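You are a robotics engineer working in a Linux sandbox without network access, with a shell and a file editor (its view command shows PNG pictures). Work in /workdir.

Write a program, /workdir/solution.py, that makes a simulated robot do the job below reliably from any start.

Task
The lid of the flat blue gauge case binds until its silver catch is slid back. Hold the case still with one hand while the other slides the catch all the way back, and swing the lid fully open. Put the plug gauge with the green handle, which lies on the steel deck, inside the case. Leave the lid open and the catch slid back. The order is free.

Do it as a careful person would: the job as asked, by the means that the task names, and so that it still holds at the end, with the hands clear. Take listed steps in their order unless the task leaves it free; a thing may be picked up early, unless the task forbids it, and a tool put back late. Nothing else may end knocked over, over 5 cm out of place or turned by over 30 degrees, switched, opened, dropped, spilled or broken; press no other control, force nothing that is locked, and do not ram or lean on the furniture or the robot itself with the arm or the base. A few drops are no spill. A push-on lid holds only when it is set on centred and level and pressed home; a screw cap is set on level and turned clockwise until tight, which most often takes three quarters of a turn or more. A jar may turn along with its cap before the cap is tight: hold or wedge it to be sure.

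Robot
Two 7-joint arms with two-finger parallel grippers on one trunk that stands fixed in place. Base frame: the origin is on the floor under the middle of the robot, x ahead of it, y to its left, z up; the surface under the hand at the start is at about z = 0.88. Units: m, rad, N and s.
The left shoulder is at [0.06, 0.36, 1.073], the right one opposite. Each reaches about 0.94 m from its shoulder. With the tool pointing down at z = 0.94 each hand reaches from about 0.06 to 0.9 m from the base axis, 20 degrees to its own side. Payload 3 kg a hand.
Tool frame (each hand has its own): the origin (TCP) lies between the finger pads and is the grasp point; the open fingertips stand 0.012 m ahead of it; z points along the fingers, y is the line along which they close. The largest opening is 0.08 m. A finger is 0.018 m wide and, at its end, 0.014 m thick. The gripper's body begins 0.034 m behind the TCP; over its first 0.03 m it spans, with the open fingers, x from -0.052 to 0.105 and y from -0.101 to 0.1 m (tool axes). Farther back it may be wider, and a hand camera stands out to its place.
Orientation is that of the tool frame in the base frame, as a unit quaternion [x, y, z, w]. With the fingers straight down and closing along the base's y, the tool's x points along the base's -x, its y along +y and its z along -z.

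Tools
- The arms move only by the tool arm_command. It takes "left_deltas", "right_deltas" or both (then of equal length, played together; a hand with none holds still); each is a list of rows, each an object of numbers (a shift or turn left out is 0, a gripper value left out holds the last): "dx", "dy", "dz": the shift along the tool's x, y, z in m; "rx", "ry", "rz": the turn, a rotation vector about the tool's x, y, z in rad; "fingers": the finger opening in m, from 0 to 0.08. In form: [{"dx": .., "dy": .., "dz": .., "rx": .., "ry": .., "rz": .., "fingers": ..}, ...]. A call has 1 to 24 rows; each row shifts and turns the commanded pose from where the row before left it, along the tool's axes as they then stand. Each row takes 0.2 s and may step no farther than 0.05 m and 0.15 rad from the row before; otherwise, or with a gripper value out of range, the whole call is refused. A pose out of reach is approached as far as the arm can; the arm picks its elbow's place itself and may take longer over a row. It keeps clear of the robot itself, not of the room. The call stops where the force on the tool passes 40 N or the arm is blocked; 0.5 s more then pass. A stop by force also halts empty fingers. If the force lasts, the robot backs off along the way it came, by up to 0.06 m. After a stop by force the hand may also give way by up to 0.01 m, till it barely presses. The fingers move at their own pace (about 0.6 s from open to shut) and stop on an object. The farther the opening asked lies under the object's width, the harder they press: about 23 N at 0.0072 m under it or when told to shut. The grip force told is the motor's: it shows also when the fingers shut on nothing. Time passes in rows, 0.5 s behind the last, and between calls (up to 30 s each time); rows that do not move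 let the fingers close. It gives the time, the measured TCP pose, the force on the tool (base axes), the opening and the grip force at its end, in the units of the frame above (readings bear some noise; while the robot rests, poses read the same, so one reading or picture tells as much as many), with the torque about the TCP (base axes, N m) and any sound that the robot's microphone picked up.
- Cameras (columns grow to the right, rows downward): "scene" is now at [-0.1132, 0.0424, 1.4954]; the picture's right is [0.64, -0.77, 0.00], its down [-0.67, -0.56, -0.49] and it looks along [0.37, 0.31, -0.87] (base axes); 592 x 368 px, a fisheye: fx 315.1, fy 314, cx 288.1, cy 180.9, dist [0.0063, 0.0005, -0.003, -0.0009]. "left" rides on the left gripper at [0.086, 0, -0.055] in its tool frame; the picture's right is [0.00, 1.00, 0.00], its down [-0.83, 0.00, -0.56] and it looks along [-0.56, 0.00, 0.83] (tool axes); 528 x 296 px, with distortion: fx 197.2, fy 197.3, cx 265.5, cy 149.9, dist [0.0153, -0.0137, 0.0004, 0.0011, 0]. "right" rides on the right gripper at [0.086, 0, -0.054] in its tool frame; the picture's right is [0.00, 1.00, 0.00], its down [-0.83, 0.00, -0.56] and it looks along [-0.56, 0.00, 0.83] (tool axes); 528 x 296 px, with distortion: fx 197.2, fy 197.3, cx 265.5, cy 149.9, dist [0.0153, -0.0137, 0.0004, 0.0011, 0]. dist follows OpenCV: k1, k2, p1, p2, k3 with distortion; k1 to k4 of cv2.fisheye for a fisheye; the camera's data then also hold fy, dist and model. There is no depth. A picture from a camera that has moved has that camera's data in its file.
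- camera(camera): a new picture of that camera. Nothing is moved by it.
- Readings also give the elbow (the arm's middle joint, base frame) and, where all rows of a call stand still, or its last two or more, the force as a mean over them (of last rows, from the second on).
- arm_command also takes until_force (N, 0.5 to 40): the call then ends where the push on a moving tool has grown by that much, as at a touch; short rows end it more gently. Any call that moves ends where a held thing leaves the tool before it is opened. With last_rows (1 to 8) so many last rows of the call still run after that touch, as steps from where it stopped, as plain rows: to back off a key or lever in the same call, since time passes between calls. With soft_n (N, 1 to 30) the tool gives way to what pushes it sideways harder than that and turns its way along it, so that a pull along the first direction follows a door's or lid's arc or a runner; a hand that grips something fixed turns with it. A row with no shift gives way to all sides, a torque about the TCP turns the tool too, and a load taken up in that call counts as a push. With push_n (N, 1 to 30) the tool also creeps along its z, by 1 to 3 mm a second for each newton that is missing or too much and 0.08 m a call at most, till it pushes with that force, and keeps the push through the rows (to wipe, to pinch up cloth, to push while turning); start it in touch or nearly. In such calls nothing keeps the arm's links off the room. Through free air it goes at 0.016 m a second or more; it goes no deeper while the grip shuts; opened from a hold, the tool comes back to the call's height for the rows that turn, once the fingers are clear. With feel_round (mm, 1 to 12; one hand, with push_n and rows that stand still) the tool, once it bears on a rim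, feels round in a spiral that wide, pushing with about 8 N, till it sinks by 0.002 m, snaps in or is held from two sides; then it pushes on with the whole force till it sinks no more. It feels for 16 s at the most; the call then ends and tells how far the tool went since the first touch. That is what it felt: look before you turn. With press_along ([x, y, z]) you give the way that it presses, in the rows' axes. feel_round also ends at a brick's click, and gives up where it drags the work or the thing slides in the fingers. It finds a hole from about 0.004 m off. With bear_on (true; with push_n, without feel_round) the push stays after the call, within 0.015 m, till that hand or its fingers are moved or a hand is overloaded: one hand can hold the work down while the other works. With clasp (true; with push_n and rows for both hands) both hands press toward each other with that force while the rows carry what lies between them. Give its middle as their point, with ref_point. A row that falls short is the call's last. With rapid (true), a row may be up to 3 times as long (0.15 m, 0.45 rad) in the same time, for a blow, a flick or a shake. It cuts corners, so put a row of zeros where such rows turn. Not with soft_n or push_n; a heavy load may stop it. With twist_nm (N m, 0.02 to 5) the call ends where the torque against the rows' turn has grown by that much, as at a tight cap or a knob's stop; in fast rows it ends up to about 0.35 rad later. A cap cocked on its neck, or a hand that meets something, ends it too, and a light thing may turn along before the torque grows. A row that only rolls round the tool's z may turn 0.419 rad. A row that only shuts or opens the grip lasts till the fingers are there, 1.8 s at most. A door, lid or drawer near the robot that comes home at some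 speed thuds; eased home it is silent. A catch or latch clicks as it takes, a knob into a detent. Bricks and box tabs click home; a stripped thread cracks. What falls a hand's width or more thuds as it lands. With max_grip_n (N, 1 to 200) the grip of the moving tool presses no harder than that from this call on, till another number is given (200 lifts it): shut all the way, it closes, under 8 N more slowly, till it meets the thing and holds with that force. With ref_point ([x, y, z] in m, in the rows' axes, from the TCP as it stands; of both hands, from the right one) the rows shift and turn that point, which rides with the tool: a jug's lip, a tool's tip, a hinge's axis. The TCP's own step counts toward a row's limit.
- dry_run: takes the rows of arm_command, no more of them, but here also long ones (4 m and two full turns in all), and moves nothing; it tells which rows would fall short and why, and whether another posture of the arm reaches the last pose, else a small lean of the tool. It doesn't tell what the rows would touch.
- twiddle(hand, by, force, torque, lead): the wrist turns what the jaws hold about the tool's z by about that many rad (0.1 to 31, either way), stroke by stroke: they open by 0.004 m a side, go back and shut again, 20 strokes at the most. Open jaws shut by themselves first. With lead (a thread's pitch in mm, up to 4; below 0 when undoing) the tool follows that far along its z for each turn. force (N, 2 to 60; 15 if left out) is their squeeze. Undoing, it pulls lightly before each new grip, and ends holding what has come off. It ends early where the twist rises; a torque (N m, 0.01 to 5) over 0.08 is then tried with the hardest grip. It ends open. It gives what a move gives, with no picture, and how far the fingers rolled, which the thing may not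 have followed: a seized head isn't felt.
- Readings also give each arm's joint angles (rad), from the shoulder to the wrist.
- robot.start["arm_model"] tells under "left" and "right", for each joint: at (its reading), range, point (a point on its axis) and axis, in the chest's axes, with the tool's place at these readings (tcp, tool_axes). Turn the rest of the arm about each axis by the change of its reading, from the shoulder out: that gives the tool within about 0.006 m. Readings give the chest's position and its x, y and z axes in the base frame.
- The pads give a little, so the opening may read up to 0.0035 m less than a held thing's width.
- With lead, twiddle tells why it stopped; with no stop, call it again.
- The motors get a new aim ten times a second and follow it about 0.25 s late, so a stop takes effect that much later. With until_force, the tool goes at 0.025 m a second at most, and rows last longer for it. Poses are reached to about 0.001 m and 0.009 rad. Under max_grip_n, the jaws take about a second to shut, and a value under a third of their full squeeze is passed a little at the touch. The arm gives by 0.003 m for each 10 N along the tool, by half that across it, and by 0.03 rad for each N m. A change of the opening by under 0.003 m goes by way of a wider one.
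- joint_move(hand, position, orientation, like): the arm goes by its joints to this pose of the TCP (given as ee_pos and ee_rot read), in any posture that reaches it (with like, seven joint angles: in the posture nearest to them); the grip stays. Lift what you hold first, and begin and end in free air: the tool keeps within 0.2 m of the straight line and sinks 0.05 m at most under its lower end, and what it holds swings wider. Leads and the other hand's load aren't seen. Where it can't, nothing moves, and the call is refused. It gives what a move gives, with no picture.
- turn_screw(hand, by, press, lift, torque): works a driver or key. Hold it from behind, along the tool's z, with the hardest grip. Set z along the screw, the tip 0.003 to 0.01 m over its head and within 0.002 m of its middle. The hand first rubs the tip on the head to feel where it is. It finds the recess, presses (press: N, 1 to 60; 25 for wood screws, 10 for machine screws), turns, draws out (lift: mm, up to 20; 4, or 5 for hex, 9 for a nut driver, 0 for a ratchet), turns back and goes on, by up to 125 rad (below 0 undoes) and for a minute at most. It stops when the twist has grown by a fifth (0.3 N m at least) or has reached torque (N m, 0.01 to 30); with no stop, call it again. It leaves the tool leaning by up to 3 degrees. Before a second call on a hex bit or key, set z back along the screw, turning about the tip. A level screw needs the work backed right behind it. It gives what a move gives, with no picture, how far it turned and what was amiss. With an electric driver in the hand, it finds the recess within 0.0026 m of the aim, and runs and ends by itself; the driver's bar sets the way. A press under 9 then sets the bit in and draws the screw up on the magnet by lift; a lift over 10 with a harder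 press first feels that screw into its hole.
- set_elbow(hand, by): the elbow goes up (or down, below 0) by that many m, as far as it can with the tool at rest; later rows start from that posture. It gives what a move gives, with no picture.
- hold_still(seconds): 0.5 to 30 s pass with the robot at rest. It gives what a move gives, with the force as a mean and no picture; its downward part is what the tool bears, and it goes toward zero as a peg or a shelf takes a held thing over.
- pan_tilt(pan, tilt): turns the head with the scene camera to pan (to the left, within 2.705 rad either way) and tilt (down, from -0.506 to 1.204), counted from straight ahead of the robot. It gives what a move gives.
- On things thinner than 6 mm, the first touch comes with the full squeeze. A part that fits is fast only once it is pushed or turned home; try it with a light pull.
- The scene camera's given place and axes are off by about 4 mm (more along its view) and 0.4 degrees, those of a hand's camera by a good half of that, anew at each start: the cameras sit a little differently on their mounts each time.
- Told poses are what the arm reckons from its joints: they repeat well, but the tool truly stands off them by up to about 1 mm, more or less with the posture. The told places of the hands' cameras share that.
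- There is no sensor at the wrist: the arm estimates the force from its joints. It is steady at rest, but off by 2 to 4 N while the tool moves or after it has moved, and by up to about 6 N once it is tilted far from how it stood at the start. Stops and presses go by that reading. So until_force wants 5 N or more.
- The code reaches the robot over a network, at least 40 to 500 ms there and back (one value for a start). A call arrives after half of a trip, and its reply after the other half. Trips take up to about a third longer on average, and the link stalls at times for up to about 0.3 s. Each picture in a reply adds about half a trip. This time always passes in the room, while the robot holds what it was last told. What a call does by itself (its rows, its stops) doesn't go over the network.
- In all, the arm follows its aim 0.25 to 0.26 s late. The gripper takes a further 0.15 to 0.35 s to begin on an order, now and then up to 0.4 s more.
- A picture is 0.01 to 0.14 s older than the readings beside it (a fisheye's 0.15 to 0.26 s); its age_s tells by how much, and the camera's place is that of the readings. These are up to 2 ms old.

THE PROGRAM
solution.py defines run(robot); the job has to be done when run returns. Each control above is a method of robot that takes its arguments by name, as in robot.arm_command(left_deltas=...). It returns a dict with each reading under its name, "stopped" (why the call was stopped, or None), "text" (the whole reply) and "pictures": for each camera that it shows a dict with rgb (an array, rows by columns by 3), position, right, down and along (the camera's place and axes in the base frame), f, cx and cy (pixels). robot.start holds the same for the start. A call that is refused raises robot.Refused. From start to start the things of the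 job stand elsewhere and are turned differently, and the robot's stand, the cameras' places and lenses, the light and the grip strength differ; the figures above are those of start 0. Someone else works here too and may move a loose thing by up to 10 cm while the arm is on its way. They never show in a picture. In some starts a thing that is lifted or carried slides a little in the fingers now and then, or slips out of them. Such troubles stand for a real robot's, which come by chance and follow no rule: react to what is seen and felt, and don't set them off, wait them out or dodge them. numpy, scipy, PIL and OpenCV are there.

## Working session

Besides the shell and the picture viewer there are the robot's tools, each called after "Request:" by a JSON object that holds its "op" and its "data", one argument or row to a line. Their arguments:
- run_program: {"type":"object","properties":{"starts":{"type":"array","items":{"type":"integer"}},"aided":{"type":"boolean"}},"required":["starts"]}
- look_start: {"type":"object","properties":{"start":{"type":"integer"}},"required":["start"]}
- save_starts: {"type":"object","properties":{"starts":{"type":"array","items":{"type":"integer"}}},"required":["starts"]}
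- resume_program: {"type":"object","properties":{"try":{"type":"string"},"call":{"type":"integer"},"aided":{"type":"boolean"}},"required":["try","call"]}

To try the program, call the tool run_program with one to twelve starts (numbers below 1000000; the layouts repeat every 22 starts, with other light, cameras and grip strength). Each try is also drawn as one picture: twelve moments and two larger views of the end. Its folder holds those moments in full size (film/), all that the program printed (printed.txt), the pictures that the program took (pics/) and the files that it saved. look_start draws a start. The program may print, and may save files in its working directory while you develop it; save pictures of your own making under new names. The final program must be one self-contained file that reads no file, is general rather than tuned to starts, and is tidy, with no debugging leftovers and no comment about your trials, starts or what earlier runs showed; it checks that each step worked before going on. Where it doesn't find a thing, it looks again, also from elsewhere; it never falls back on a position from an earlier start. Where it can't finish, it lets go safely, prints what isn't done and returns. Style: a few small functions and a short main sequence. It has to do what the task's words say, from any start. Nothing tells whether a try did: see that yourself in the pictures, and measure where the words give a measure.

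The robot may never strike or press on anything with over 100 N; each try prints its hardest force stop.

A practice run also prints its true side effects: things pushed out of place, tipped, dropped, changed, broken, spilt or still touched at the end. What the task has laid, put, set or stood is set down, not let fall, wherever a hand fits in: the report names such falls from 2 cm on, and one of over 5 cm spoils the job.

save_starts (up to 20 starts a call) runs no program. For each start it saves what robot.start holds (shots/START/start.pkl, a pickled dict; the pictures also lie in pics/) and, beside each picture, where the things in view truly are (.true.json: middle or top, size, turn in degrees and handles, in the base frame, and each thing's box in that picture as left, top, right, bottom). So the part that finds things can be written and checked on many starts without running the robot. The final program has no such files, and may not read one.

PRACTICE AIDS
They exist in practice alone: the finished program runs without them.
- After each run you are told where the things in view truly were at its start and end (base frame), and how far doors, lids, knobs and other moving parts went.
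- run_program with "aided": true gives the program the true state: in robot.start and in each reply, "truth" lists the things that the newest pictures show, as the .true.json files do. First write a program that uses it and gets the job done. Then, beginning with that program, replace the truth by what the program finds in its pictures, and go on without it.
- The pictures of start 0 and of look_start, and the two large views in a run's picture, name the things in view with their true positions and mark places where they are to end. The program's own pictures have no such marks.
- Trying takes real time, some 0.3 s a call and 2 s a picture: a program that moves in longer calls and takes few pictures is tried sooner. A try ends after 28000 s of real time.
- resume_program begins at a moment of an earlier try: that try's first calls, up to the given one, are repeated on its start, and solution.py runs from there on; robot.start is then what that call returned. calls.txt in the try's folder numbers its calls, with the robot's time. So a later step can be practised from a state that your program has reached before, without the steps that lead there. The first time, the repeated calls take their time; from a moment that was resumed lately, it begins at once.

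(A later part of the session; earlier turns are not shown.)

View /workdir/pics/ends_039_040.png

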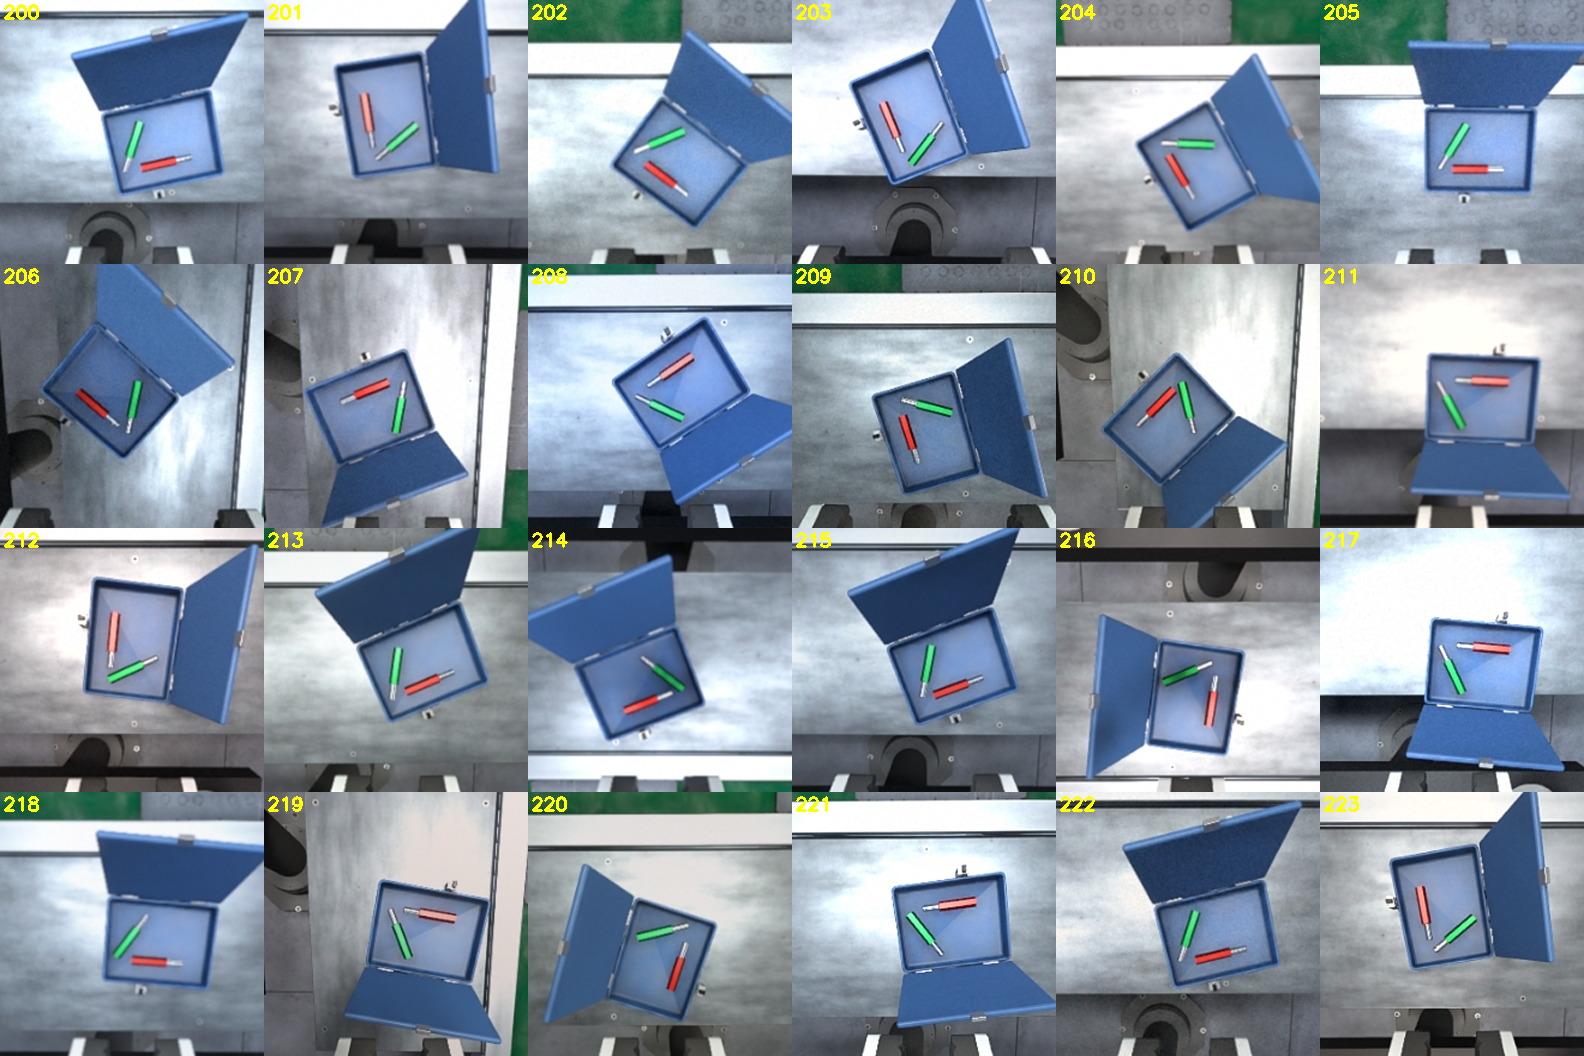

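View /workdir/runs/040_start221/film.png

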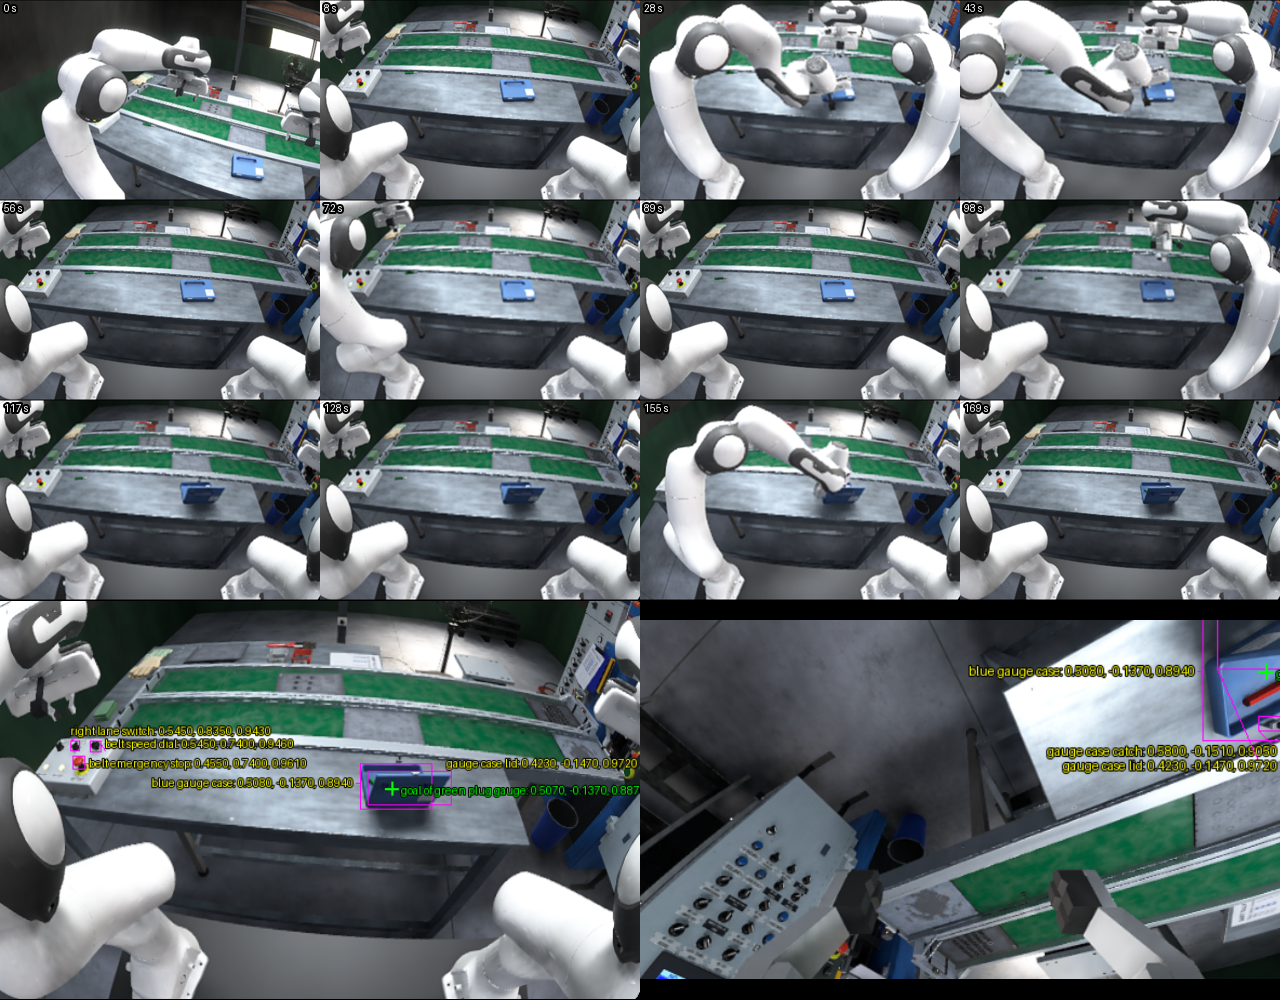

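Request:
{"op": "run_program", "data": {
  "starts": [1001,2357,3412,4519,5623,6781,7894,8906,9127,10238,11349,12450]
}}

```text
start 1001: the program ran to its end; ended at 144 s after 80 calls; force stops 0; side effects: none; picture: runs/041_start1001/film.png
truly, at the start (base frame, m): blue gauge case middle [0.518, -0.03, 0.894], turned 108.0 degrees; gauge case catch middle [0.496, 0.036, 0.905], slid to 0.0 (shut 0.0, open 0.022); gauge case lid middle [0.517, -0.029, 0.913], turned to -0.0 degrees (shut 0.0, open 105.0); green plug gauge middle [0.47, 0.226, 0.887], turned -13.0 degrees
truly, at the end (base frame, m): blue gauge case middle [0.522, -0.033, 0.894], turned 107.0 degrees; gauge case catch middle [0.523, 0.04, 0.905], slid to 0.022 (shut 0.0, open 0.022); gauge case lid middle [0.547, -0.116, 0.971], turned to 104.6 degrees (shut 0.0, open 105.0); green plug gauge middle [0.569, -0.027, 0.89], turned -14.0 degrees; belt emergency stop middle [0.505, 0.74, 0.961], slid to 0.0 (shut 0.0, open 0.008); belt speed dial middle [0.595, 0.74, 0.946], turned to 0.0 degrees (shut -90.0, open 90.0)
truly, parts that move: gauge case catch slides from 0 (shut) to 22 (open) mm: 0 at the start, 0 to 22 on the way, 22 at the end; gauge case lid turns from 0 (shut) to 105 (open) degrees: -0 at the start, -0 to 104.6 on the way, 104.6 at the end; belt emergency stop slides from 0 (shut) to 8 (open) mm: 0 at the start, 0 to 0 on the way, 0 at the end; belt speed dial turns from -90 (shut) to 90 (open) degrees: 0 at the start, 0 to 0 on the way, 0 at the end
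stow_gauge: the gauge has moved
Done.

start 2357: the program ran to its end; ended at 146 s after 76 calls; force stops 0; side effects: none; picture: runs/041_start2357/film.png
truly, at the start (base frame, m): blue gauge case middle [0.46, -0.063, 0.894], turned 101.0 degrees; gauge case catch middle [0.447, 0.006, 0.905], slid to 0.0 (shut 0.0, open 0.022); gauge case lid middle [0.459, -0.062, 0.913], turned to -0.0 degrees (shut 0.0, open 105.0); green plug gauge middle [0.484, 0.082, 0.887], turned 125.0 degrees; empty graphite tray middle [0.718, -0.22, 0.883], turned -180.0 degrees; pressed iron ring middle [0.91, 0.08, 0.888], turned -140.0 degrees
truly, at the end (base frame, m): blue gauge case middle [0.465, -0.071, 0.894], turned 99.0 degrees; gauge case catch middle [0.475, 0.002, 0.905], slid to 0.022 (shut 0.0, open 0.022); gauge case lid middle [0.478, -0.156, 0.971], turned to 105.0 degrees (shut 0.0, open 105.0); green plug gauge middle [0.43, -0.08, 0.89], turned 40.0 degrees; belt emergency stop middle [0.405, 0.64, 0.961], slid to 0.0 (shut 0.0, open 0.008); belt speed dial middle [0.495, 0.64, 0.946], turned to 0.0 degrees (shut -90.0, open 90.0); right lane switch middle [0.495, 0.735, 0.943], turned to 0.0 degrees (shut -45.0, open 45.0); left lane switch middle [0.495, 0.815, 0.943], turned to 0.0 degrees (shut -45.0, open 45.0)
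truly, parts that move: gauge case catch slides from 0 (shut) to 22 (open) mm: 0 at the start, 0 to 22 on the way, 22 at the end; gauge case lid turns from 0 (shut) to 105 (open) degrees: -0 at the start, -0 to 105 on the way, 105 at the end; belt emergency stop slides from 0 (shut) to 8 (open) mm: 0 at the start, 0 to 0 on the way, 0 at the end; belt speed dial turns from -90 (shut) to 90 (open) degrees: 0 at the start, 0 to 0 on the way, 0 at the end; right lane switch turns from -45 (shut) to 45 (open) degrees: 0 at the start, 0 to 0 on the way, 0 at the end; left lane switch turns from -45 (shut) to 45 (open) degrees: 0 at the start, 0 to 0 on the way, 0 at the end
stow_gauge: the gauge has moved
Done.

start 3412: the program ran to its end; ended at 126 s after 69 calls; force stops 0; side effects: none; picture: runs/041_start3412/film.png
truly, at the start (base frame, m): blue gauge case middle [0.495, -0.184, 0.894], turned -165.0 degrees; gauge case catch middle [0.427, -0.202, 0.905], slid to 0.0 (shut 0.0, open 0.022); gauge case lid middle [0.494, -0.185, 0.913], turned to -0.0 degrees (shut 0.0, open 105.0); green plug gauge middle [0.609, 0.236, 0.887], turned 11.0 degrees; empty graphite tray middle [0.818, -0.22, 0.883], turned -180.0 degrees
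truly, at the end (base frame, m): blue gauge case middle [0.504, -0.179, 0.894], turned -169.0 degrees; gauge case catch middle [0.431, -0.171, 0.905], slid to 0.022 (shut 0.0, open 0.022); gauge case lid middle [0.588, -0.163, 0.972], turned to 104.0 degrees (shut 0.0, open 105.0); green plug gauge middle [0.505, -0.133, 0.89], turned 71.0 degrees; belt emergency stop middle [0.505, 0.64, 0.961], slid to 0.0 (shut 0.0, open 0.008); belt speed dial middle [0.595, 0.64, 0.946], turned to 0.0 degrees (shut -90.0, open 90.0); right lane switch middle [0.595, 0.735, 0.943], turned to 0.0 degrees (shut -45.0, open 45.0)
truly, parts that move: gauge case catch slides from 0 (shut) to 22 (open) mm: 0 at the start, 0 to 22 on the way, 22 at the end; gauge case lid turns from 0 (shut) to 105 (open) degrees: -0 at the start, -0 to 104 on the way, 104 at the end; belt emergency stop slides from 0 (shut) to 8 (open) mm: 0 at the start, 0 to 0 on the way, 0 at the end; belt speed dial turns from -90 (shut) to 90 (open) degrees: 0 at the start, 0 to 0 on the way, 0 at the end; right lane switch turns from -45 (shut) to 45 (open) degrees: 0 at the start, 0 to 0 on the way, 0 at the end
Done.

start 4519: the program ran to its end; ended at 198 s after 117 calls; force stops 0; side effects: none; picture: runs/041_start4519/film.png
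truly, at the start (base frame, m): blue gauge case middle [0.46, -0.189, 0.894], turned 114.0 degrees; gauge case catch middle [0.431, -0.125, 0.905], slid to 0.0 (shut 0.0, open 0.022); gauge case lid middle [0.458, -0.188, 0.913], turned to -0.0 degrees (shut 0.0, open 105.0); green plug gauge middle [0.424, 0.15, 0.887], turned 166.0 degrees
truly, at the end (base frame, m): blue gauge case middle [0.467, -0.198, 0.894], turned 113.0 degrees; gauge case catch middle [0.46, -0.125, 0.905], slid to 0.022 (shut 0.0, open 0.022); gauge case lid middle [0.5, -0.278, 0.971], turned to 105.0 degrees (shut 0.0, open 105.0); green plug gauge middle [0.51, -0.192, 0.89], turned 172.0 degrees; belt emergency stop middle [0.455, 0.69, 0.961], slid to 0.0 (shut 0.0, open 0.008); belt speed dial middle [0.545, 0.69, 0.946], turned to 0.0 degrees (shut -90.0, open 90.0); right lane switch middle [0.545, 0.785, 0.943], turned to 0.0 degrees (shut -45.0, open 45.0)
truly, parts that move: gauge case catch slides from 0 (shut) to 22 (open) mm: 0 at the start, 0 to 22 on the way, 22 at the end; gauge case lid turns from 0 (shut) to 105 (open) degrees: -0 at the start, -0 to 105 on the way, 105 at the end; belt emergency stop slides from 0 (shut) to 8 (open) mm: 0 at the start, 0 to 0 on the way, 0 at the end; belt speed dial turns from -90 (shut) to 90 (open) degrees: 0 at the start, 0 to 0 on the way, 0 at the end; right lane switch turns from -45 (shut) to 45 (open) degrees: 0 at the start, 0 to 0 on the way, 0 at the end
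stow_gauge: the gauge has moved
stow_gauge: stopped in row 13 (left hand): the held thing left the tool; the commanded pose is now the measured one
stow_gauge: stopped in row 7 (left hand): the held thing left the tool; the commanded pose is now the measured one
Done.

start 5623: the program ran to its end; ended at 652 s after 332 calls; force stops 0; side effects: plug gauge green on the floor; picture: runs/041_start5623/film.png
truly, at the start (base frame, m): blue gauge case middle [0.461, -0.099, 0.894], turned -2.0 degrees; gauge case catch middle [0.531, -0.101, 0.905], slid to 0.0 (shut 0.0, open 0.022); gauge case lid middle [0.462, -0.098, 0.913], turned to -0.0 degrees (shut 0.0, open 105.0); green plug gauge middle [0.528, 0.17, 0.887], turned 168.0 degrees
truly, at the end (base frame, m): blue gauge case middle [0.45, -0.102, 0.894], turned -3.0 degrees; gauge case catch middle [0.519, -0.128, 0.905], slid to 0.022 (shut 0.0, open 0.022); gauge case lid middle [0.364, -0.097, 0.971], turned to 105.0 degrees (shut 0.0, open 105.0); green plug gauge middle [0.683, 0.291, 0.006], turned -14.0 degrees; belt emergency stop middle [0.505, 0.64, 0.961], slid to 0.0 (shut 0.0, open 0.008); belt speed dial middle [0.595, 0.64, 0.946], turned to 0.0 degrees (shut -90.0, open 90.0); right lane switch middle [0.595, 0.735, 0.943], turned to 0.0 degrees (shut -45.0, open 45.0)
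truly, parts that move: gauge case catch slides from 0 (shut) to 22 (open) mm: 0 at the start, 0 to 22 on the way, 22 at the end; gauge case lid turns from 0 (shut) to 105 (open) degrees: -0 at the start, -0 to 105 on the way, 105 at the end; belt emergency stop slides from 0 (shut) to 8 (open) mm: 0 at the start, 0 to 0 on the way, 0 at the end; belt speed dial turns from -90 (shut) to 90 (open) degrees: 0 at the start, 0 to 0 on the way, 0 at the end; right lane switch turns from -45 (shut) to 45 (open) degrees: 0 at the start, 0 to 0 on the way, 0 at the end; left lane switch turns from -45 (shut) to 45 (open) degrees: 0 at the start, 0 to 0 on the way, 0 at the end
stow_gauge: stopped in row 16 (left hand): the held thing left the tool; the commanded pose is now the measured one
stow_gauge: not found: gauge
stow_gauge: not found: gauge
stow_gauge: not found: gauge
stow_gauge: not found: gauge
stow_gauge: not found: gauge
stow_gauge: not found: gauge
stow_gauge: not found: gauge
stow_gauge: not found: gauge
stow_gauge: not found: gauge
Not done: stow gauge.

start 6781: the program ran to its end; ended at 143 s after 69 calls; force stops 0; side effects: none; picture: runs/041_start6781/film.png
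truly, at the start (base frame, m): blue gauge case middle [0.488, -0.029, 0.894], turned 113.0 degrees; gauge case catch middle [0.46, 0.035, 0.905], slid to 0.0 (shut 0.0, open 0.022); gauge case lid middle [0.486, -0.028, 0.913], turned to -0.0 degrees (shut 0.0, open 105.0); green plug gauge middle [0.543, 0.563, 0.887], turned 19.0 degrees; belt speed dial middle [0.595, 0.69, 0.946], turned to 0.0 degrees (shut -90.0, open 90.0); belt emergency stop middle [0.505, 0.69, 0.961], slid to 0.0 (shut 0.0, open 0.008)
truly, at the end (base frame, m): blue gauge case middle [0.494, -0.038, 0.894], turned 112.0 degrees; gauge case catch middle [0.489, 0.035, 0.905], slid to 0.022 (shut 0.0, open 0.022); gauge case lid middle [0.525, -0.118, 0.972], turned to 104.5 degrees (shut 0.0, open 105.0); green plug gauge middle [0.458, -0.063, 0.89], turned -127.0 degrees; belt emergency stop middle [0.505, 0.69, 0.961], slid to 0.0 (shut 0.0, open 0.008); belt speed dial middle [0.595, 0.69, 0.946], turned to 0.0 degrees (shut -90.0, open 90.0); right lane switch middle [0.595, 0.785, 0.943], turned to 0.0 degrees (shut -45.0, open 45.0)
truly, parts that move: gauge case catch slides from 0 (shut) to 22 (open) mm: 0 at the start, 0 to 22 on the way, 22 at the end; gauge case lid turns from 0 (shut) to 105 (open) degrees: -0 at the start, -0 to 104.5 on the way, 104.5 at the end; belt speed dial turns from -90 (shut) to 90 (open) degrees: 0 at the start, 0 to 0 on the way, 0 at the end; belt emergency stop slides from 0 (shut) to 8 (open) mm: 0 at the start, 0 to 0 on the way, 0 at the end; right lane switch turns from -45 (shut) to 45 (open) degrees: 0 at the start, 0 to 0 on the way, 0 at the end; left lane switch turns from -45 (shut) to 45 (open) degrees: 0 at the start, 0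 to 0 on the way, 0 at the end
Done.

start 7894: the program ran to its end; ended at 136 s after 67 calls; force stops 0; side effects: none; picture: runs/041_start7894/film.png
truly, at the start (base frame, m): blue gauge case middle [0.451, -0.104, 0.894], turned 83.0 degrees; gauge case catch middle [0.46, -0.035, 0.905], slid to 0.0 (shut 0.0, open 0.022); gauge case lid middle [0.45, -0.103, 0.913], turned to -0.0 degrees (shut 0.0, open 105.0); green plug gauge middle [0.49, 0.044, 0.887], turned 54.0 degrees; empty graphite tray middle [0.718, -0.17, 0.883], turned -180.0 degrees
truly, at the end (base frame, m): blue gauge case middle [0.453, -0.113, 0.894], turned 82.0 degrees; gauge case catch middle [0.485, -0.047, 0.905], slid to 0.022 (shut 0.0, open 0.022); gauge case lid middle [0.44, -0.198, 0.971], turned to 104.8 degrees (shut 0.0, open 105.0); green plug gauge middle [0.409, -0.112, 0.89], turned 22.0 degrees; belt emergency stop middle [0.405, 0.69, 0.961], slid to 0.0 (shut 0.0, open 0.008); belt speed dial middle [0.495, 0.69, 0.946], turned to 0.0 degrees (shut -90.0, open 90.0); right lane switch middle [0.495, 0.785, 0.943], turned to 0.0 degrees (shut -45.0, open 45.0); left lane switch middle [0.495, 0.865, 0.943], turned to 0.0 degrees (shut -45.0, open 45.0)
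truly, parts that move: gauge case catch slides from 0 (shut) to 22 (open) mm: 0 at the start, 0 to 22 on the way, 22 at the end; gauge case lid turns from 0 (shut) to 105 (open) degrees: -0 at the start, -0 to 104.8 on the way, 104.8 at the end; belt emergency stop slides from 0 (shut) to 8 (open) mm: 0 at the start, 0 to 0 on the way, 0 at the end; belt speed dial turns from -90 (shut) to 90 (open) degrees: 0 at the start, 0 to 0 on the way, 0 at the end; right lane switch turns from -45 (shut) to 45 (open) degrees: 0 at the start, 0 to 0 on the way, 0 at the end; left lane switch turns from -45 (shut) to 45 (open) degrees: 0 at the start, 0 to 0 on the way, 0 at the end
Done.

start 8906: the program ran to its end; ended at 123 s after 68 calls; force stops 0; side effects: none; picture: runs/041_start8906/film.png
truly, at the start (base frame, m): blue gauge case middle [0.451, -0.104, 0.894], turned 83.0 degrees; gauge case catch middle [0.46, -0.035, 0.905], slid to 0.0 (shut 0.0, open 0.022); gauge case lid middle [0.45, -0.103, 0.913], turned to -0.0 degrees (shut 0.0, open 105.0); green plug gauge middle [0.49, 0.044, 0.887], turned 54.0 degrees; empty graphite tray middle [0.718, -0.17, 0.883], turned -180.0 degrees
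truly, at the end (base frame, m): blue gauge case middle [0.453, -0.113, 0.894], turned 81.0 degrees; gauge case catch middle [0.486, -0.047, 0.905], slid to 0.022 (shut 0.0, open 0.022); gauge case lid middle [0.439, -0.198, 0.971], turned to 105.0 degrees (shut 0.0, open 105.0); green plug gauge middle [0.41, -0.107, 0.89], turned 21.0 degrees; belt emergency stop middle [0.405, 0.69, 0.961], slid to 0.0 (shut 0.0, open 0.008); belt speed dial middle [0.495, 0.69, 0.946], turned to 0.0 degrees (shut -90.0, open 90.0); right lane switch middle [0.495, 0.785, 0.943], turned to 0.0 degrees (shut -45.0, open 45.0); left lane switch middle [0.495, 0.865, 0.943], turned to 0.0 degrees (shut -45.0, open 45.0)
truly, parts that move: gauge case catch slides from 0 (shut) to 22 (open) mm: 0 at the start, 0 to 22 on the way, 22 at the end; gauge case lid turns from 0 (shut) to 105 (open) degrees: -0 at the start, -0 to 105 on the way, 105 at the end; belt emergency stop slides from 0 (shut) to 8 (open) mm: 0 at the start, 0 to 0 on the way, 0 at the end; belt speed dial turns from -90 (shut) to 90 (open) degrees: 0 at the start, 0 to 0 on the way, 0 at the end; right lane switch turns from -45 (shut) to 45 (open) degrees: 0 at the start, 0 to 0 on the way, 0 at the end; left lane switch turns from -45 (shut) to 45 (open) degrees: 0 at the start, 0 to 0 on the way, 0 at the end
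Done.

start 9127: the program ran to its end; ended at 207 s after 117 calls; force stops 0; side effects: none; picture: runs/041_start9127/film.png
truly, at the start (base frame, m): blue gauge case middle [0.415, -0.223, 0.894], turned -4.0 degrees; gauge case catch middle [0.485, -0.229, 0.905], slid to 0.0 (shut 0.0, open 0.022); gauge case lid middle [0.416, -0.223, 0.913], turned to -0.0 degrees (shut 0.0, open 105.0); green plug gauge middle [0.417, 0.256, 0.887], turned 9.0 degrees
truly, at the end (base frame, m): blue gauge case middle [0.405, -0.225, 0.894], turned -6.0 degrees; gauge case catch middle [0.472, -0.253, 0.905], slid to 0.022 (shut 0.0, open 0.022); gauge case lid middle [0.319, -0.215, 0.971], turned to 105.0 degrees (shut 0.0, open 105.0); green plug gauge middle [0.397, -0.186, 0.89], turned -64.0 degrees; belt emergency stop middle [0.455, 0.64, 0.961], slid to 0.0 (shut 0.0, open 0.008); belt speed dial middle [0.545, 0.64, 0.946], turned to 0.0 degrees (shut -90.0, open 90.0); right lane switch middle [0.545, 0.735, 0.943], turned to 0.0 degrees (shut -45.0, open 45.0); left lane switch middle [0.545, 0.815, 0.943], turned to 0.0 degrees (shut -45.0, open 45.0)
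truly, parts that move: gauge case catch slides from 0 (shut) to 22 (open) mm: 0 at the start, 0 to 22 on the way, 22 at the end; gauge case lid turns from 0 (shut) to 105 (open) degrees: -0 at the start, -0 to 105 on the way, 105 at the end; belt emergency stop slides from 0 (shut) to 8 (open) mm: 0 at the start, 0 to 0 on the way, 0 at the end; belt speed dial turns from -90 (shut) to 90 (open) degrees: 0 at the start, 0 to 0 on the way, 0 at the end; right lane switch turns from -45 (shut) to 45 (open) degrees: 0 at the start, 0 to 0 on the way, 0 at the end; left lane switch turns from -45 (shut) to 45 (open) degrees: 0 at the start, 0 to 0 on the way, 0 at the end
stow_gauge: stopped in row 7 (right hand): the held thing left the tool; the commanded pose is now the measured one
stow_gauge: stopped in row 18 (right hand): the held thing left the tool; the commanded pose is now the measured one
stow_gauge: the gauge has moved
Done.

start 10238: the program ran to its end; ended at 163 s after 82 calls; force stops 0; side effects: none; picture: runs/041_start10238/film.png
truly, at the start (base frame, m): blue gauge case middle [0.433, 0.2, 0.894], turned -129.0 degrees; gauge case catch middle [0.389, 0.146, 0.905], slid to 0.0 (shut 0.0, open 0.022); gauge case lid middle [0.433, 0.199, 0.913], turned to -0.0 degrees (shut 0.0, open 105.0); green plug gauge middle [0.608, 0.166, 0.887], turned 145.0 degrees; empty graphite tray middle [0.768, -0.12, 0.883], turned -180.0 degrees; belt emergency stop middle [0.455, 0.74, 0.961], slid to 0.0 (shut 0.0, open 0.008)
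truly, at the end (base frame, m): blue gauge case middle [0.44, 0.207, 0.894], turned -130.0 degrees; gauge case catch middle [0.379, 0.167, 0.905], slid to 0.022 (shut 0.0, open 0.022); gauge case lid middle [0.496, 0.273, 0.971], turned to 104.9 degrees (shut 0.0, open 105.0); green plug gauge middle [0.476, 0.183, 0.89], turned 171.0 degrees; belt emergency stop middle [0.455, 0.74, 0.961], slid to 0.0 (shut 0.0, open 0.008); belt speed dial middle [0.545, 0.74, 0.946], turned to 0.0 degrees (shut -90.0, open 90.0); right lane switch middle [0.545, 0.835, 0.943], turned to 0.0 degrees (shut -45.0, open 45.0)
truly, parts that move: gauge case catch slides from 0 (shut) to 22 (open) mm: 0 at the start, 0 to 22 on the way, 22 at the end; gauge case lid turns from 0 (shut) to 105 (open) degrees: -0 at the start, -0 to 104.9 on the way, 104.9 at the end; belt emergency stop slides from 0 (shut) to 8 (open) mm: 0 at the start, 0 to 0 on the way, 0 at the end; belt speed dial turns from -90 (shut) to 90 (open) degrees: 0 at the start, 0 to 0 on the way, 0 at the end; right lane switch turns from -45 (shut) to 45 (open) degrees: 0 at the start, 0 to 0 on the way, 0 at the end
free_gauge: the gauge lay in a tight spot
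Done.

start 11349: the program ran to its end; ended at 139 s after 68 calls; force stops 0; side effects: none; picture: runs/041_start11349/film.png
truly, at the start (base frame, m): blue gauge case middle [0.415, -0.223, 0.894], turned -4.0 degrees; gauge case catch middle [0.485, -0.229, 0.905], slid to 0.0 (shut 0.0, open 0.022); gauge case lid middle [0.416, -0.223, 0.913], turned to -0.0 degrees (shut 0.0, open 105.0); green plug gauge middle [0.417, 0.256, 0.887], turned 9.0 degrees
truly, at the end (base frame, m): blue gauge case middle [0.405, -0.225, 0.894], turned -6.0 degrees; gauge case catch middle [0.472, -0.254, 0.905], slid to 0.022 (shut 0.0, open 0.022); gauge case lid middle [0.319, -0.216, 0.971], turned to 105.0 degrees (shut 0.0, open 105.0); green plug gauge middle [0.398, -0.186, 0.89], turned 116.0 degrees; belt emergency stop middle [0.455, 0.64, 0.961], slid to 0.0 (shut 0.0, open 0.008); belt speed dial middle [0.545, 0.64, 0.946], turned to 0.0 degrees (shut -90.0, open 90.0); right lane switch middle [0.545, 0.735, 0.943], turned to 0.0 degrees (shut -45.0, open 45.0); left lane switch middle [0.545, 0.815, 0.943], turned to 0.0 degrees (shut -45.0, open 45.0)
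truly, parts that move: gauge case catch slides from 0 (shut) to 22 (open) mm: 0 at the start, 0 to 22 on the way, 22 at the end; gauge case lid turns from 0 (shut) to 105 (open) degrees: -0 at the start, -0 to 105 on the way, 105 at the end; belt emergency stop slides from 0 (shut) to 8 (open) mm: 0 at the start, 0 to 0 on the way, 0 at the end; belt speed dial turns from -90 (shut) to 90 (open) degrees: 0 at the start, 0 to 0 on the way, 0 at the end; right lane switch turns from -45 (shut) to 45 (open) degrees: 0 at the start, 0 to 0 on the way, 0 at the end; left lane switch turns from -45 (shut) to 45 (open) degrees: 0 at the start, 0 to 0 on the way, 0 at the end
Done.

start 12450: the program ran to its end; ended at 118 s after 68 calls; force stops 0; side effects: none; picture: runs/041_start12450/film.png
truly, at the start (base frame, m): blue gauge case middle [0.444, -0.129, 0.894], turned 178.0 degrees; gauge case catch middle [0.374, -0.126, 0.905], slid to 0.0 (shut 0.0, open 0.022); gauge case lid middle [0.443, -0.13, 0.913], turned to -0.0 degrees (shut 0.0, open 105.0); green plug gauge middle [0.47, 0.136, 0.887], turned -138.0 degrees; pressed iron ring middle [0.91, 0.08, 0.888], turned -140.0 degrees; pressed iron ring middle [0.91, 0.03, 0.888], turned -80.0 degrees; pressed iron ring middle [0.95, 0.08, 0.888], turned -160.0 degrees; pressed iron ring middle [0.95, 0.03, 0.888], turned -100.0 degrees; part-filled graphite tray middle [0.95, 0.03, 0.883], turned -175.0 degrees; empty graphite tray middle [0.718, -0.22, 0.883], turned -180.0 degrees; pressed iron ring middle [0.99, 0.08, 0.888], turned -180.0 degrees; pressed iron ring middle [0.99, 0.03, 0.888], turned -120.0 degrees
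truly, at the end (base frame, m): blue gauge case middle [0.452, -0.128, 0.894], turned 177.0 degrees; gauge case catch middle [0.384, -0.102, 0.905], slid to 0.022 (shut 0.0, open 0.022); gauge case lid middle [0.538, -0.134, 0.971], turned to 104.9 degrees (shut 0.0, open 105.0); green plug gauge middle [0.468, -0.085, 0.89], turned -124.0 degrees; belt emergency stop middle [0.405, 0.64, 0.961], slid to 0.0 (shut 0.0, open 0.008); belt speed dial middle [0.495, 0.64, 0.946], turned to 0.0 degrees (shut -90.0, open 90.0); right lane switch middle [0.495, 0.735, 0.943], turned to 0.0 degrees (shut -45.0, open 45.0); left lane switch middle [0.495, 0.815, 0.943], turned to 0.0 degrees (shut -45.0, open 45.0)
truly, parts that move: gauge case catch slides from 0 (shut) to 22 (open) mm: 0 at the start, 0 to 22 on the way, 22 at the end; gauge case lid turns from 0 (shut) to 105 (open) degrees: -0 at the start, -0 to 104.9 on the way, 104.9 at the end; belt emergency stop slides from 0 (shut) to 8 (open) mm: 0 at the start, 0 to 0 on the way, 0 at the end; belt speed dial turns from -90 (shut) to 90 (open) degrees: 0 at the start, 0 to 0 on the way, 0 at the end; right lane switch turns from -45 (shut) to 45 (open) degrees: 0 at the start, 0 to 0 on the way, 0 at the end; left lane switch turns from -45 (shut) to 45 (open) degrees: 0 at the start, 0 to 0 on the way, 0 at the end
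Done.
```

```bash
python3 -c "print([s%22 for s in [1001, 2357, 3412, 4519, 5623, 6781, 7894, 8906, 9127, 10238, 11349, 12450]])"
```

```text
[11, 3, 2, 9, 13, 5, 18, 18, 19, 8, 19, 20]
```

```bash
cd /workdir; sed -n 44,75p runs/041_start5623/calls.txt; ls runs/041_start5623/pics | grep png | head -30; cat src/dev_wrap.py; ls src; cat src/dev_knock.py
```

```text
44 80.4 s joint_move
45 81.6 s pan_tilt
46 81.8 s camera
47 87.0 s joint_move
48 87.2 s camera
49 91.1 s joint_move
50 92.7 s arm_command
51 95.5 s joint_move
52 95.7 s camera
53 98.2 s arm_command
54 98.3 s camera
55 99.8 s arm_command
56 102.3 s arm_command
57 104.0 s arm_command
58 107.7 s arm_command
59 109.1 s arm_command
60 110.4 s arm_command
61 111.9 s arm_command
62 115.0 s joint_move
63 116.2 s pan_tilt
64 116.4 s camera
65 119.7 s pan_tilt
66 119.8 s camera
67 121.9 s pan_tilt
68 122.0 s camera
69 126.0 s joint_move
70 126.2 s camera
71 130.1 s joint_move
72 133.3 s joint_move
73 133.5 s camera
74 136.8 s joint_move
75 139.7 s joint_move
000_left.png
000_right.png
000_scene.png
005_scene.png
009_left.png
011_left.png
019_right.png
026_right.png
036_scene.png
038_scene.png
042_right.png
044_right.png
053_right.png
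058_scene.png
061_left.png
066_left.png
069_left.png
081_scene.png
083_scene.png
085_scene.png
087_right.png
091_left.png
095_left.png
098_right.png
102_right.png
106_left.png
109_left.png
113_right.png
117_scene.png
119_scene.png
# ---- development wrapper
import pickle as _pickle, sys as _sys, traceback as _tb, time as _time
_run = run
_VIEWS = []
TR = {}
def _who():
    return [x.name for x in _tb.extract_stack()[:-2] if x.filename.endswith('solution.py') and x.name not in ('run', 'command', '<genexpr>', 'attempt', 'follow', 'look')]
class _Spy:
    def __init__(s, robot):
        s._r = robot; s.start = robot.start; s.Refused = robot.Refused; s.n = 0; s.t = 0
        s._truth(robot.start)
    def _truth(s, r):
        for t in r.get('truth', []): TR[t['name']] = t
    def __getattr__(s, name):
        f = getattr(s._r, name)
        def call(**kw):
            s.n += 1
            who = _who()
            try: r = f(**kw)
            except s._r.Refused as e:
                print(s.n, name, 'REFUSED', e); raise
            s._truth(r)
            if name == 'camera':
                T = {t['name']: t for t in r.get('truth', [])}
                _VIEWS.append(dict(r['pictures'][kw['camera']], cam=kw['camera'], truth=dict(TR), seen=list(T), who=who, n=s.n))
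                c, k, l, g, d = (T.get(x) for x in ('blue gauge case', 'gauge case catch', 'gauge case lid', 'green plug gauge', 'red plug gauge'))
                print(s.n, 'PIC', len(_VIEWS) - 1, kw['camera'], '/'.join(who), *(['case', c['centre'], c['yaw'], c['tilt']] if c else []), *(['catch', k['now']] if k else []), *(['lid', l['now']] if l else []), *(['green', g['centre'], g['yaw'] + 90, g['tilt']] if g else []))
            else:
                h = kw.get('hand') or ('left' if 'left_deltas' in kw else 'right')
                extra = [l[-60:] for l in r['text'].split('\n') if 'heard' in l or 'reach' in l]
                print(s.n, r['time_s'], name[:5], h[0], '/'.join(who), r[h + '_ee_pos'], 'F', r[h + '_force'], 'w', r[h + '_gripper_width'], r[h + '_grasp_force'], ('STOP ' + r['stopped'][:90]) if r['stopped'] else '', *extra)
            return r
        return call
def _show(name, fmt):
    f = globals()[name]
    def g(*a, **k):
        t = _time.process_time(); r = f(*a, **k)
        if not (name == 'fit_case' and 'find_case' in _who()): print('#  ', name, None if r is None else fmt(r), f'{_time.process_time() - t:.1f}s')
        return r
    globals()[name] = g
_pl = lambda c: [round(float(x), 4) for x in c[:2]] + [round(float(x), 1) for x in (np.degrees(c[2:]) + 180) % 360 - 180]
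_show('find_case', _pl); _show('fit_case', lambda r: (_pl(r[0]), round(float(r[1]), 2)))
_show('find_gauge', lambda g: _pl(np.r_[at(g, [0.0125, 0, 0])[:2], g[2]]))
for _n in ('find_catch', 'find_rail', 'find_panel'): _show(_n, lambda x: round(float(x), 4))
_show('rate_holds', lambda r: {(k[0].side, k[1]): round(float(v), 2) for k, v in r.items()}); _show('plan_pull', lambda r: (r[0].side, r[1][-1][1][:, 0].round(2).tolist(), r[1][-2][0].round(3).tolist(), (r[1][-1][0] - r[1][-2][0]).round(3).tolist()))
_show('plan_carry', lambda r: (r[0].side, round(float(np.degrees(r[1]))), [p.round(3).tolist() for p, _ in r[2][2:-1]]))
def run(robot):
    out = _sys.stdout
    _sys.stdout = open('log.txt', 'w', buffering=1)
    try: _run(_Spy(robot))
    finally:
        _pickle.dump(_VIEWS, open('views.pkl', 'wb'))
        _sys.stdout = out
        print(''.join(l for l in open('log.txt') if l[0] not in '0123456789#' or ('STOP' in l and 'as much as' not in l) or 'heard' in l or 'REFUSED' in l or 'plan_pull' in l)[:2500])
a_head.py
b_arm.py
build.sh
c_vis.py
c_vis0.txt
d_job.py
dev_drop.py
dev_knock.py
dev_truth.py
dev_wrap.py

# ---- development: push the lid partly shut once, after the carry
_carry, _done = Job.carry_gauge, []
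def _knock(self):
    _carry(self)
    if _done: return
    _done.append(1)
    alpha = [85, 65, 45, 25, 3][int(abs(TR['blue gauge case']['yaw']) + 1e3 * abs(TR['blue gauge case']['centre'][1])) % 5]
    self.clear_hands()
    options = []
    for arm, q in product(self.arms, (0, np.pi)):
        rot = aim(self.case[2] + q)
        arc = [(at(self.case, on_lid([0.055, 0.0, TOP], np.radians(a)) + [-0.009 * np.sin(np.radians(a)), 0, TIP]), rot) for a in np.linspace(113, alpha, 14)]
        path = [raised(arc[0], HOVER)] + arc
        options.append((arm.plan(path)[0], arm, path))
    _, arm, path = max(options, key=lambda o: o[0])
    arm.grip(0); arm.begin(path); arm.follow(path[1:]); arm.follow([shifted(arm.pose, 0.03 * UP - 0.01 * turn('z', self.case[2])[:, 0])])
    arm.follow([raised(arm.pose, HOVER)])
    print('KNOCKED to', alpha)
Job.carry_gauge = _knock
```

View /workdir/runs/041_start5623/film.png

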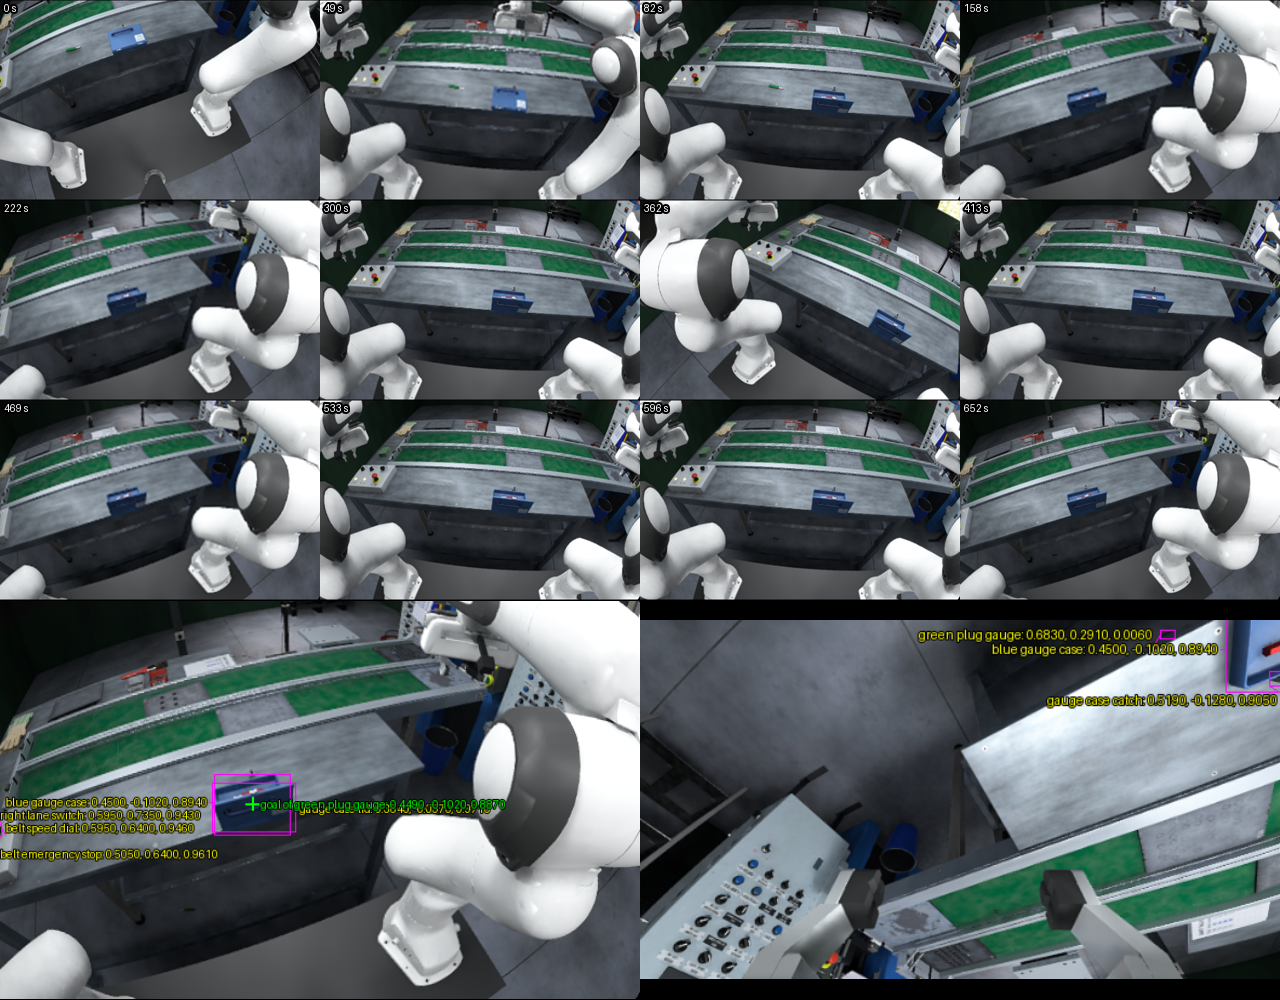

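```bash
cd /workdir; cp solution.py old/solution_041.py; cat src/dev_drop.py; cat > solution.py <<'E'
def run(robot):
    s = robot.start
    print(s["time_s"], s["left_ee_pos"], s["left_ee_rot"], s["left_gripper_width"], s.get("text"))
    for cam in ("left", "scene", "left", "scene"):
        r = robot.camera(camera=cam)
        print(r["time_s"], cam, [(t["name"], t["centre"], t["yaw"], t["tilt"]) for t in r.get("truth", []) if "plug" in t["name"] or t["name"] == "blue gauge case"])
E
```

```text
# ---- drop test (practice only)
def _tplace(name):
    t = TR[name]
    return np.r_[t['centre'][:2], np.radians(t['yaw'] + 90 * ('plug' in name))]
def _state(tag):
    c = _tplace('blue gauge case'); out = [tag, 'case', c[:2].round(3).tolist(), round(np.degrees(c[2]))]
    for n in ('green plug gauge', 'red plug gauge'):
        g = _tplace(n)
        out += [n[:3], ((g[:2] - c[:2]) @ turn('z', c[2])[:2, :2]).round(3).tolist(), TR[n]['centre'][2], round((np.degrees(g[2] - c[2]) + 180) % 360 - 180)]
    print(*out)
def _run(robot):
    job = Job(robot)
    for step in (job.slide_catch, job.free_gauge, job.open_lid):
        if not job.attempt(job.survey, step): return
    rng = np.random.default_rng(int(abs(job.case[0]) * 1e7))
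    for n in range(5):
        try:
            if n == 0:
                job.survey(); arm, pick, (*carry, lay) = job.grasp_gauge(); arm.move(carry, 0.02)
            else:
                job.inspect()
                for arm, h in product(job.arms, (0, np.pi)):
                    path = pick_path(job.gauge, job.gauge[2] + h); path[1] = shifted(path[1], 0.003 * UP)
                    if is_clear([shifted(x, 0.003 * UP) for x in path], obstacles(job.case, *job.walls), 0.85 * np.array(PICKING_HAND)) and arm.plan(path)[0] > 0.1: break
                else: print('cannot re-pick'); break
                job.clear_hands(); arm.grip(0.03); arm.begin(path); arm.move([raised(path[1], 0.925)]); arm.ease(path[1])
                check(arm.grip(0) > 0.008, 'miss'); arm.move([path[2]])
            for _ in range(3000):
                p = at(job.case, [rng.uniform(-0.03, 0.09), rng.uniform(-0.11, 0.11), CARRY])
                r = turn('z', rng.uniform(-1.2, 1.2)) @ arm.pose[1]
                if -0.012 < depth(p, job.case) < 0.025 and depth(p + np.outer([-0.04, 0.04], r[:, 0]), job.case) < -0.008 and depth(p + 0.04 * r[:, 0] * np.sign((job.case[:2] - p[:2]) @ r[:2, 0]), job.case) > 0.005 and job.walls[0] - p[0] < DEPTH - 0.06 and is_clear([arm.pose, (p, r)], obstacles(job.case, *job.walls), PICKING_HAND) and arm.plan([arm.pose, (p, r)])[0] > 0.1: break
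            arm.move([(p, r)], 0.02); arm.move([(p - rng.uniform(0, 0.012) * UP, r)]); arm.grip(0.03)
        except Trouble as e: print('setup', e)
        job.look_down(job.case); _state(f'DROP {n}')
        if TR['green plug gauge']['centre'][2] < 0.8: break
        ok = job.attempt(job.survey, job.stow_gauge)
        _state(f' -> {ok}')
        if not ok: break
    job.clear_hands()
```

Request:
{"op": "resume_program", "data": {
  "try": "runs/041_start5623",
  "call": 58,
  "aided": true
}}

```text
start 5623: the program crashed; ended at 108 s after 1 calls; force stops 0; side effects: plug gauge green on the floor; picture: runs/042_start5623/film.png
truly, at the start (base frame, m): blue gauge case middle [0.461, -0.099, 0.894], turned -2.0 degrees; gauge case catch middle [0.531, -0.101, 0.905], slid to 0.0 (shut 0.0, open 0.022); gauge case lid middle [0.462, -0.098, 0.913], turned to -0.0 degrees (shut 0.0, open 105.0); green plug gauge middle [0.528, 0.17, 0.887], turned 168.0 degrees
truly, at the end (base frame, m): blue gauge case middle [0.45, -0.102, 0.894], turned -3.0 degrees; gauge case catch middle [0.519, -0.128, 0.905], slid to 0.022 (shut 0.0, open 0.022); gauge case lid middle [0.364, -0.097, 0.971], turned to 105.0 degrees (shut 0.0, open 105.0); red plug gauge middle [0.478, -0.104, 0.89], turned -3.0 degrees; empty graphite tray middle [0.818, -0.22, 0.883], turned -180.0 degrees
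truly, parts that move: gauge case catch slides from 0 (shut) to 22 (open) mm: 0 at the start, 0 to 22 on the way, 22 at the end; gauge case lid turns from 0 (shut) to 105 (open) degrees: -0 at the start, -0 to 105 on the way, 105 at the end; belt emergency stop slides from 0 (shut) to 8 (open) mm: 0 at the start, 0 to 0 on the way, 0 at the end; belt speed dial turns from -90 (shut) to 90 (open) degrees: 0 at the start, 0 to 0 on the way, 0 at the end; right lane switch turns from -45 (shut) to 45 (open) degrees: 0 at the start, 0 to 0 on the way, 0 at the end
107.7 [0.455, -0.0245, 0.9407] [0.951, 0.308, -0.001, -0.001] 0.0 time_s: 107.7
left_ee_pos: [0.455, -0.0245, 0.9407]
left_ee_rot: [0.951, 0.308, -0.001, -0.001]
left_force: [-0.9, -0.5, 0.7]
left_moment: [0.3, -0.03, -0.04]
left_gripper_width: 0.0
left_grasp_force: 26.9
left_joint angles: [0.513, 0.19, 0.26, 2.196, -0.068, 0.768, -1.696]
left_elbow: [0.1701, 0.2739, 1.3679]
right_ee_pos: [0.34, -0.5508, 1.2191]
right_ee_rot: [0.247, 0.969, 0.002, -0.001]
right_force: [0.6, -1.2, -0.6]
right_moment: [0.12, 0.1, 0.06]
right_gripper_width: 0.0697
right_grasp_force: 0.1
right_joint angles: [-0.572, -0.691, -0.017, 2.327, -0.009, 1.508, -0.086]
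right_elbow: [-0.057, -0.2871, 1.3691]
left joints allow a turn about the tool's z of: [1.92, -3.84]
chest position: [-0.0002, -0.0008, 1.073]
chest axes: [[1.0, -0.0001, 0.0002], [0.0001, 1.0, 0.0007], [-0.0002, -0.0007, 1.0]]
head pan, tilt: [0.099, 0.85]
heard: thud, thud
stopped in row 16 (left hand): the held thing left the tool; the commanded pose is now the measured one
Traceback (most recent call last):
  File "solution.py", line 6, in run
    print(r["time_s"], cam, [(t["name"], t["centre"], t["yaw"], t["tilt"]) for t in r.get("truth", []) if "plug" in t["name"] or t["name"] == "blue gauge case"])
          ~^^^^^^^^^^
KeyError: 'time_s'
```

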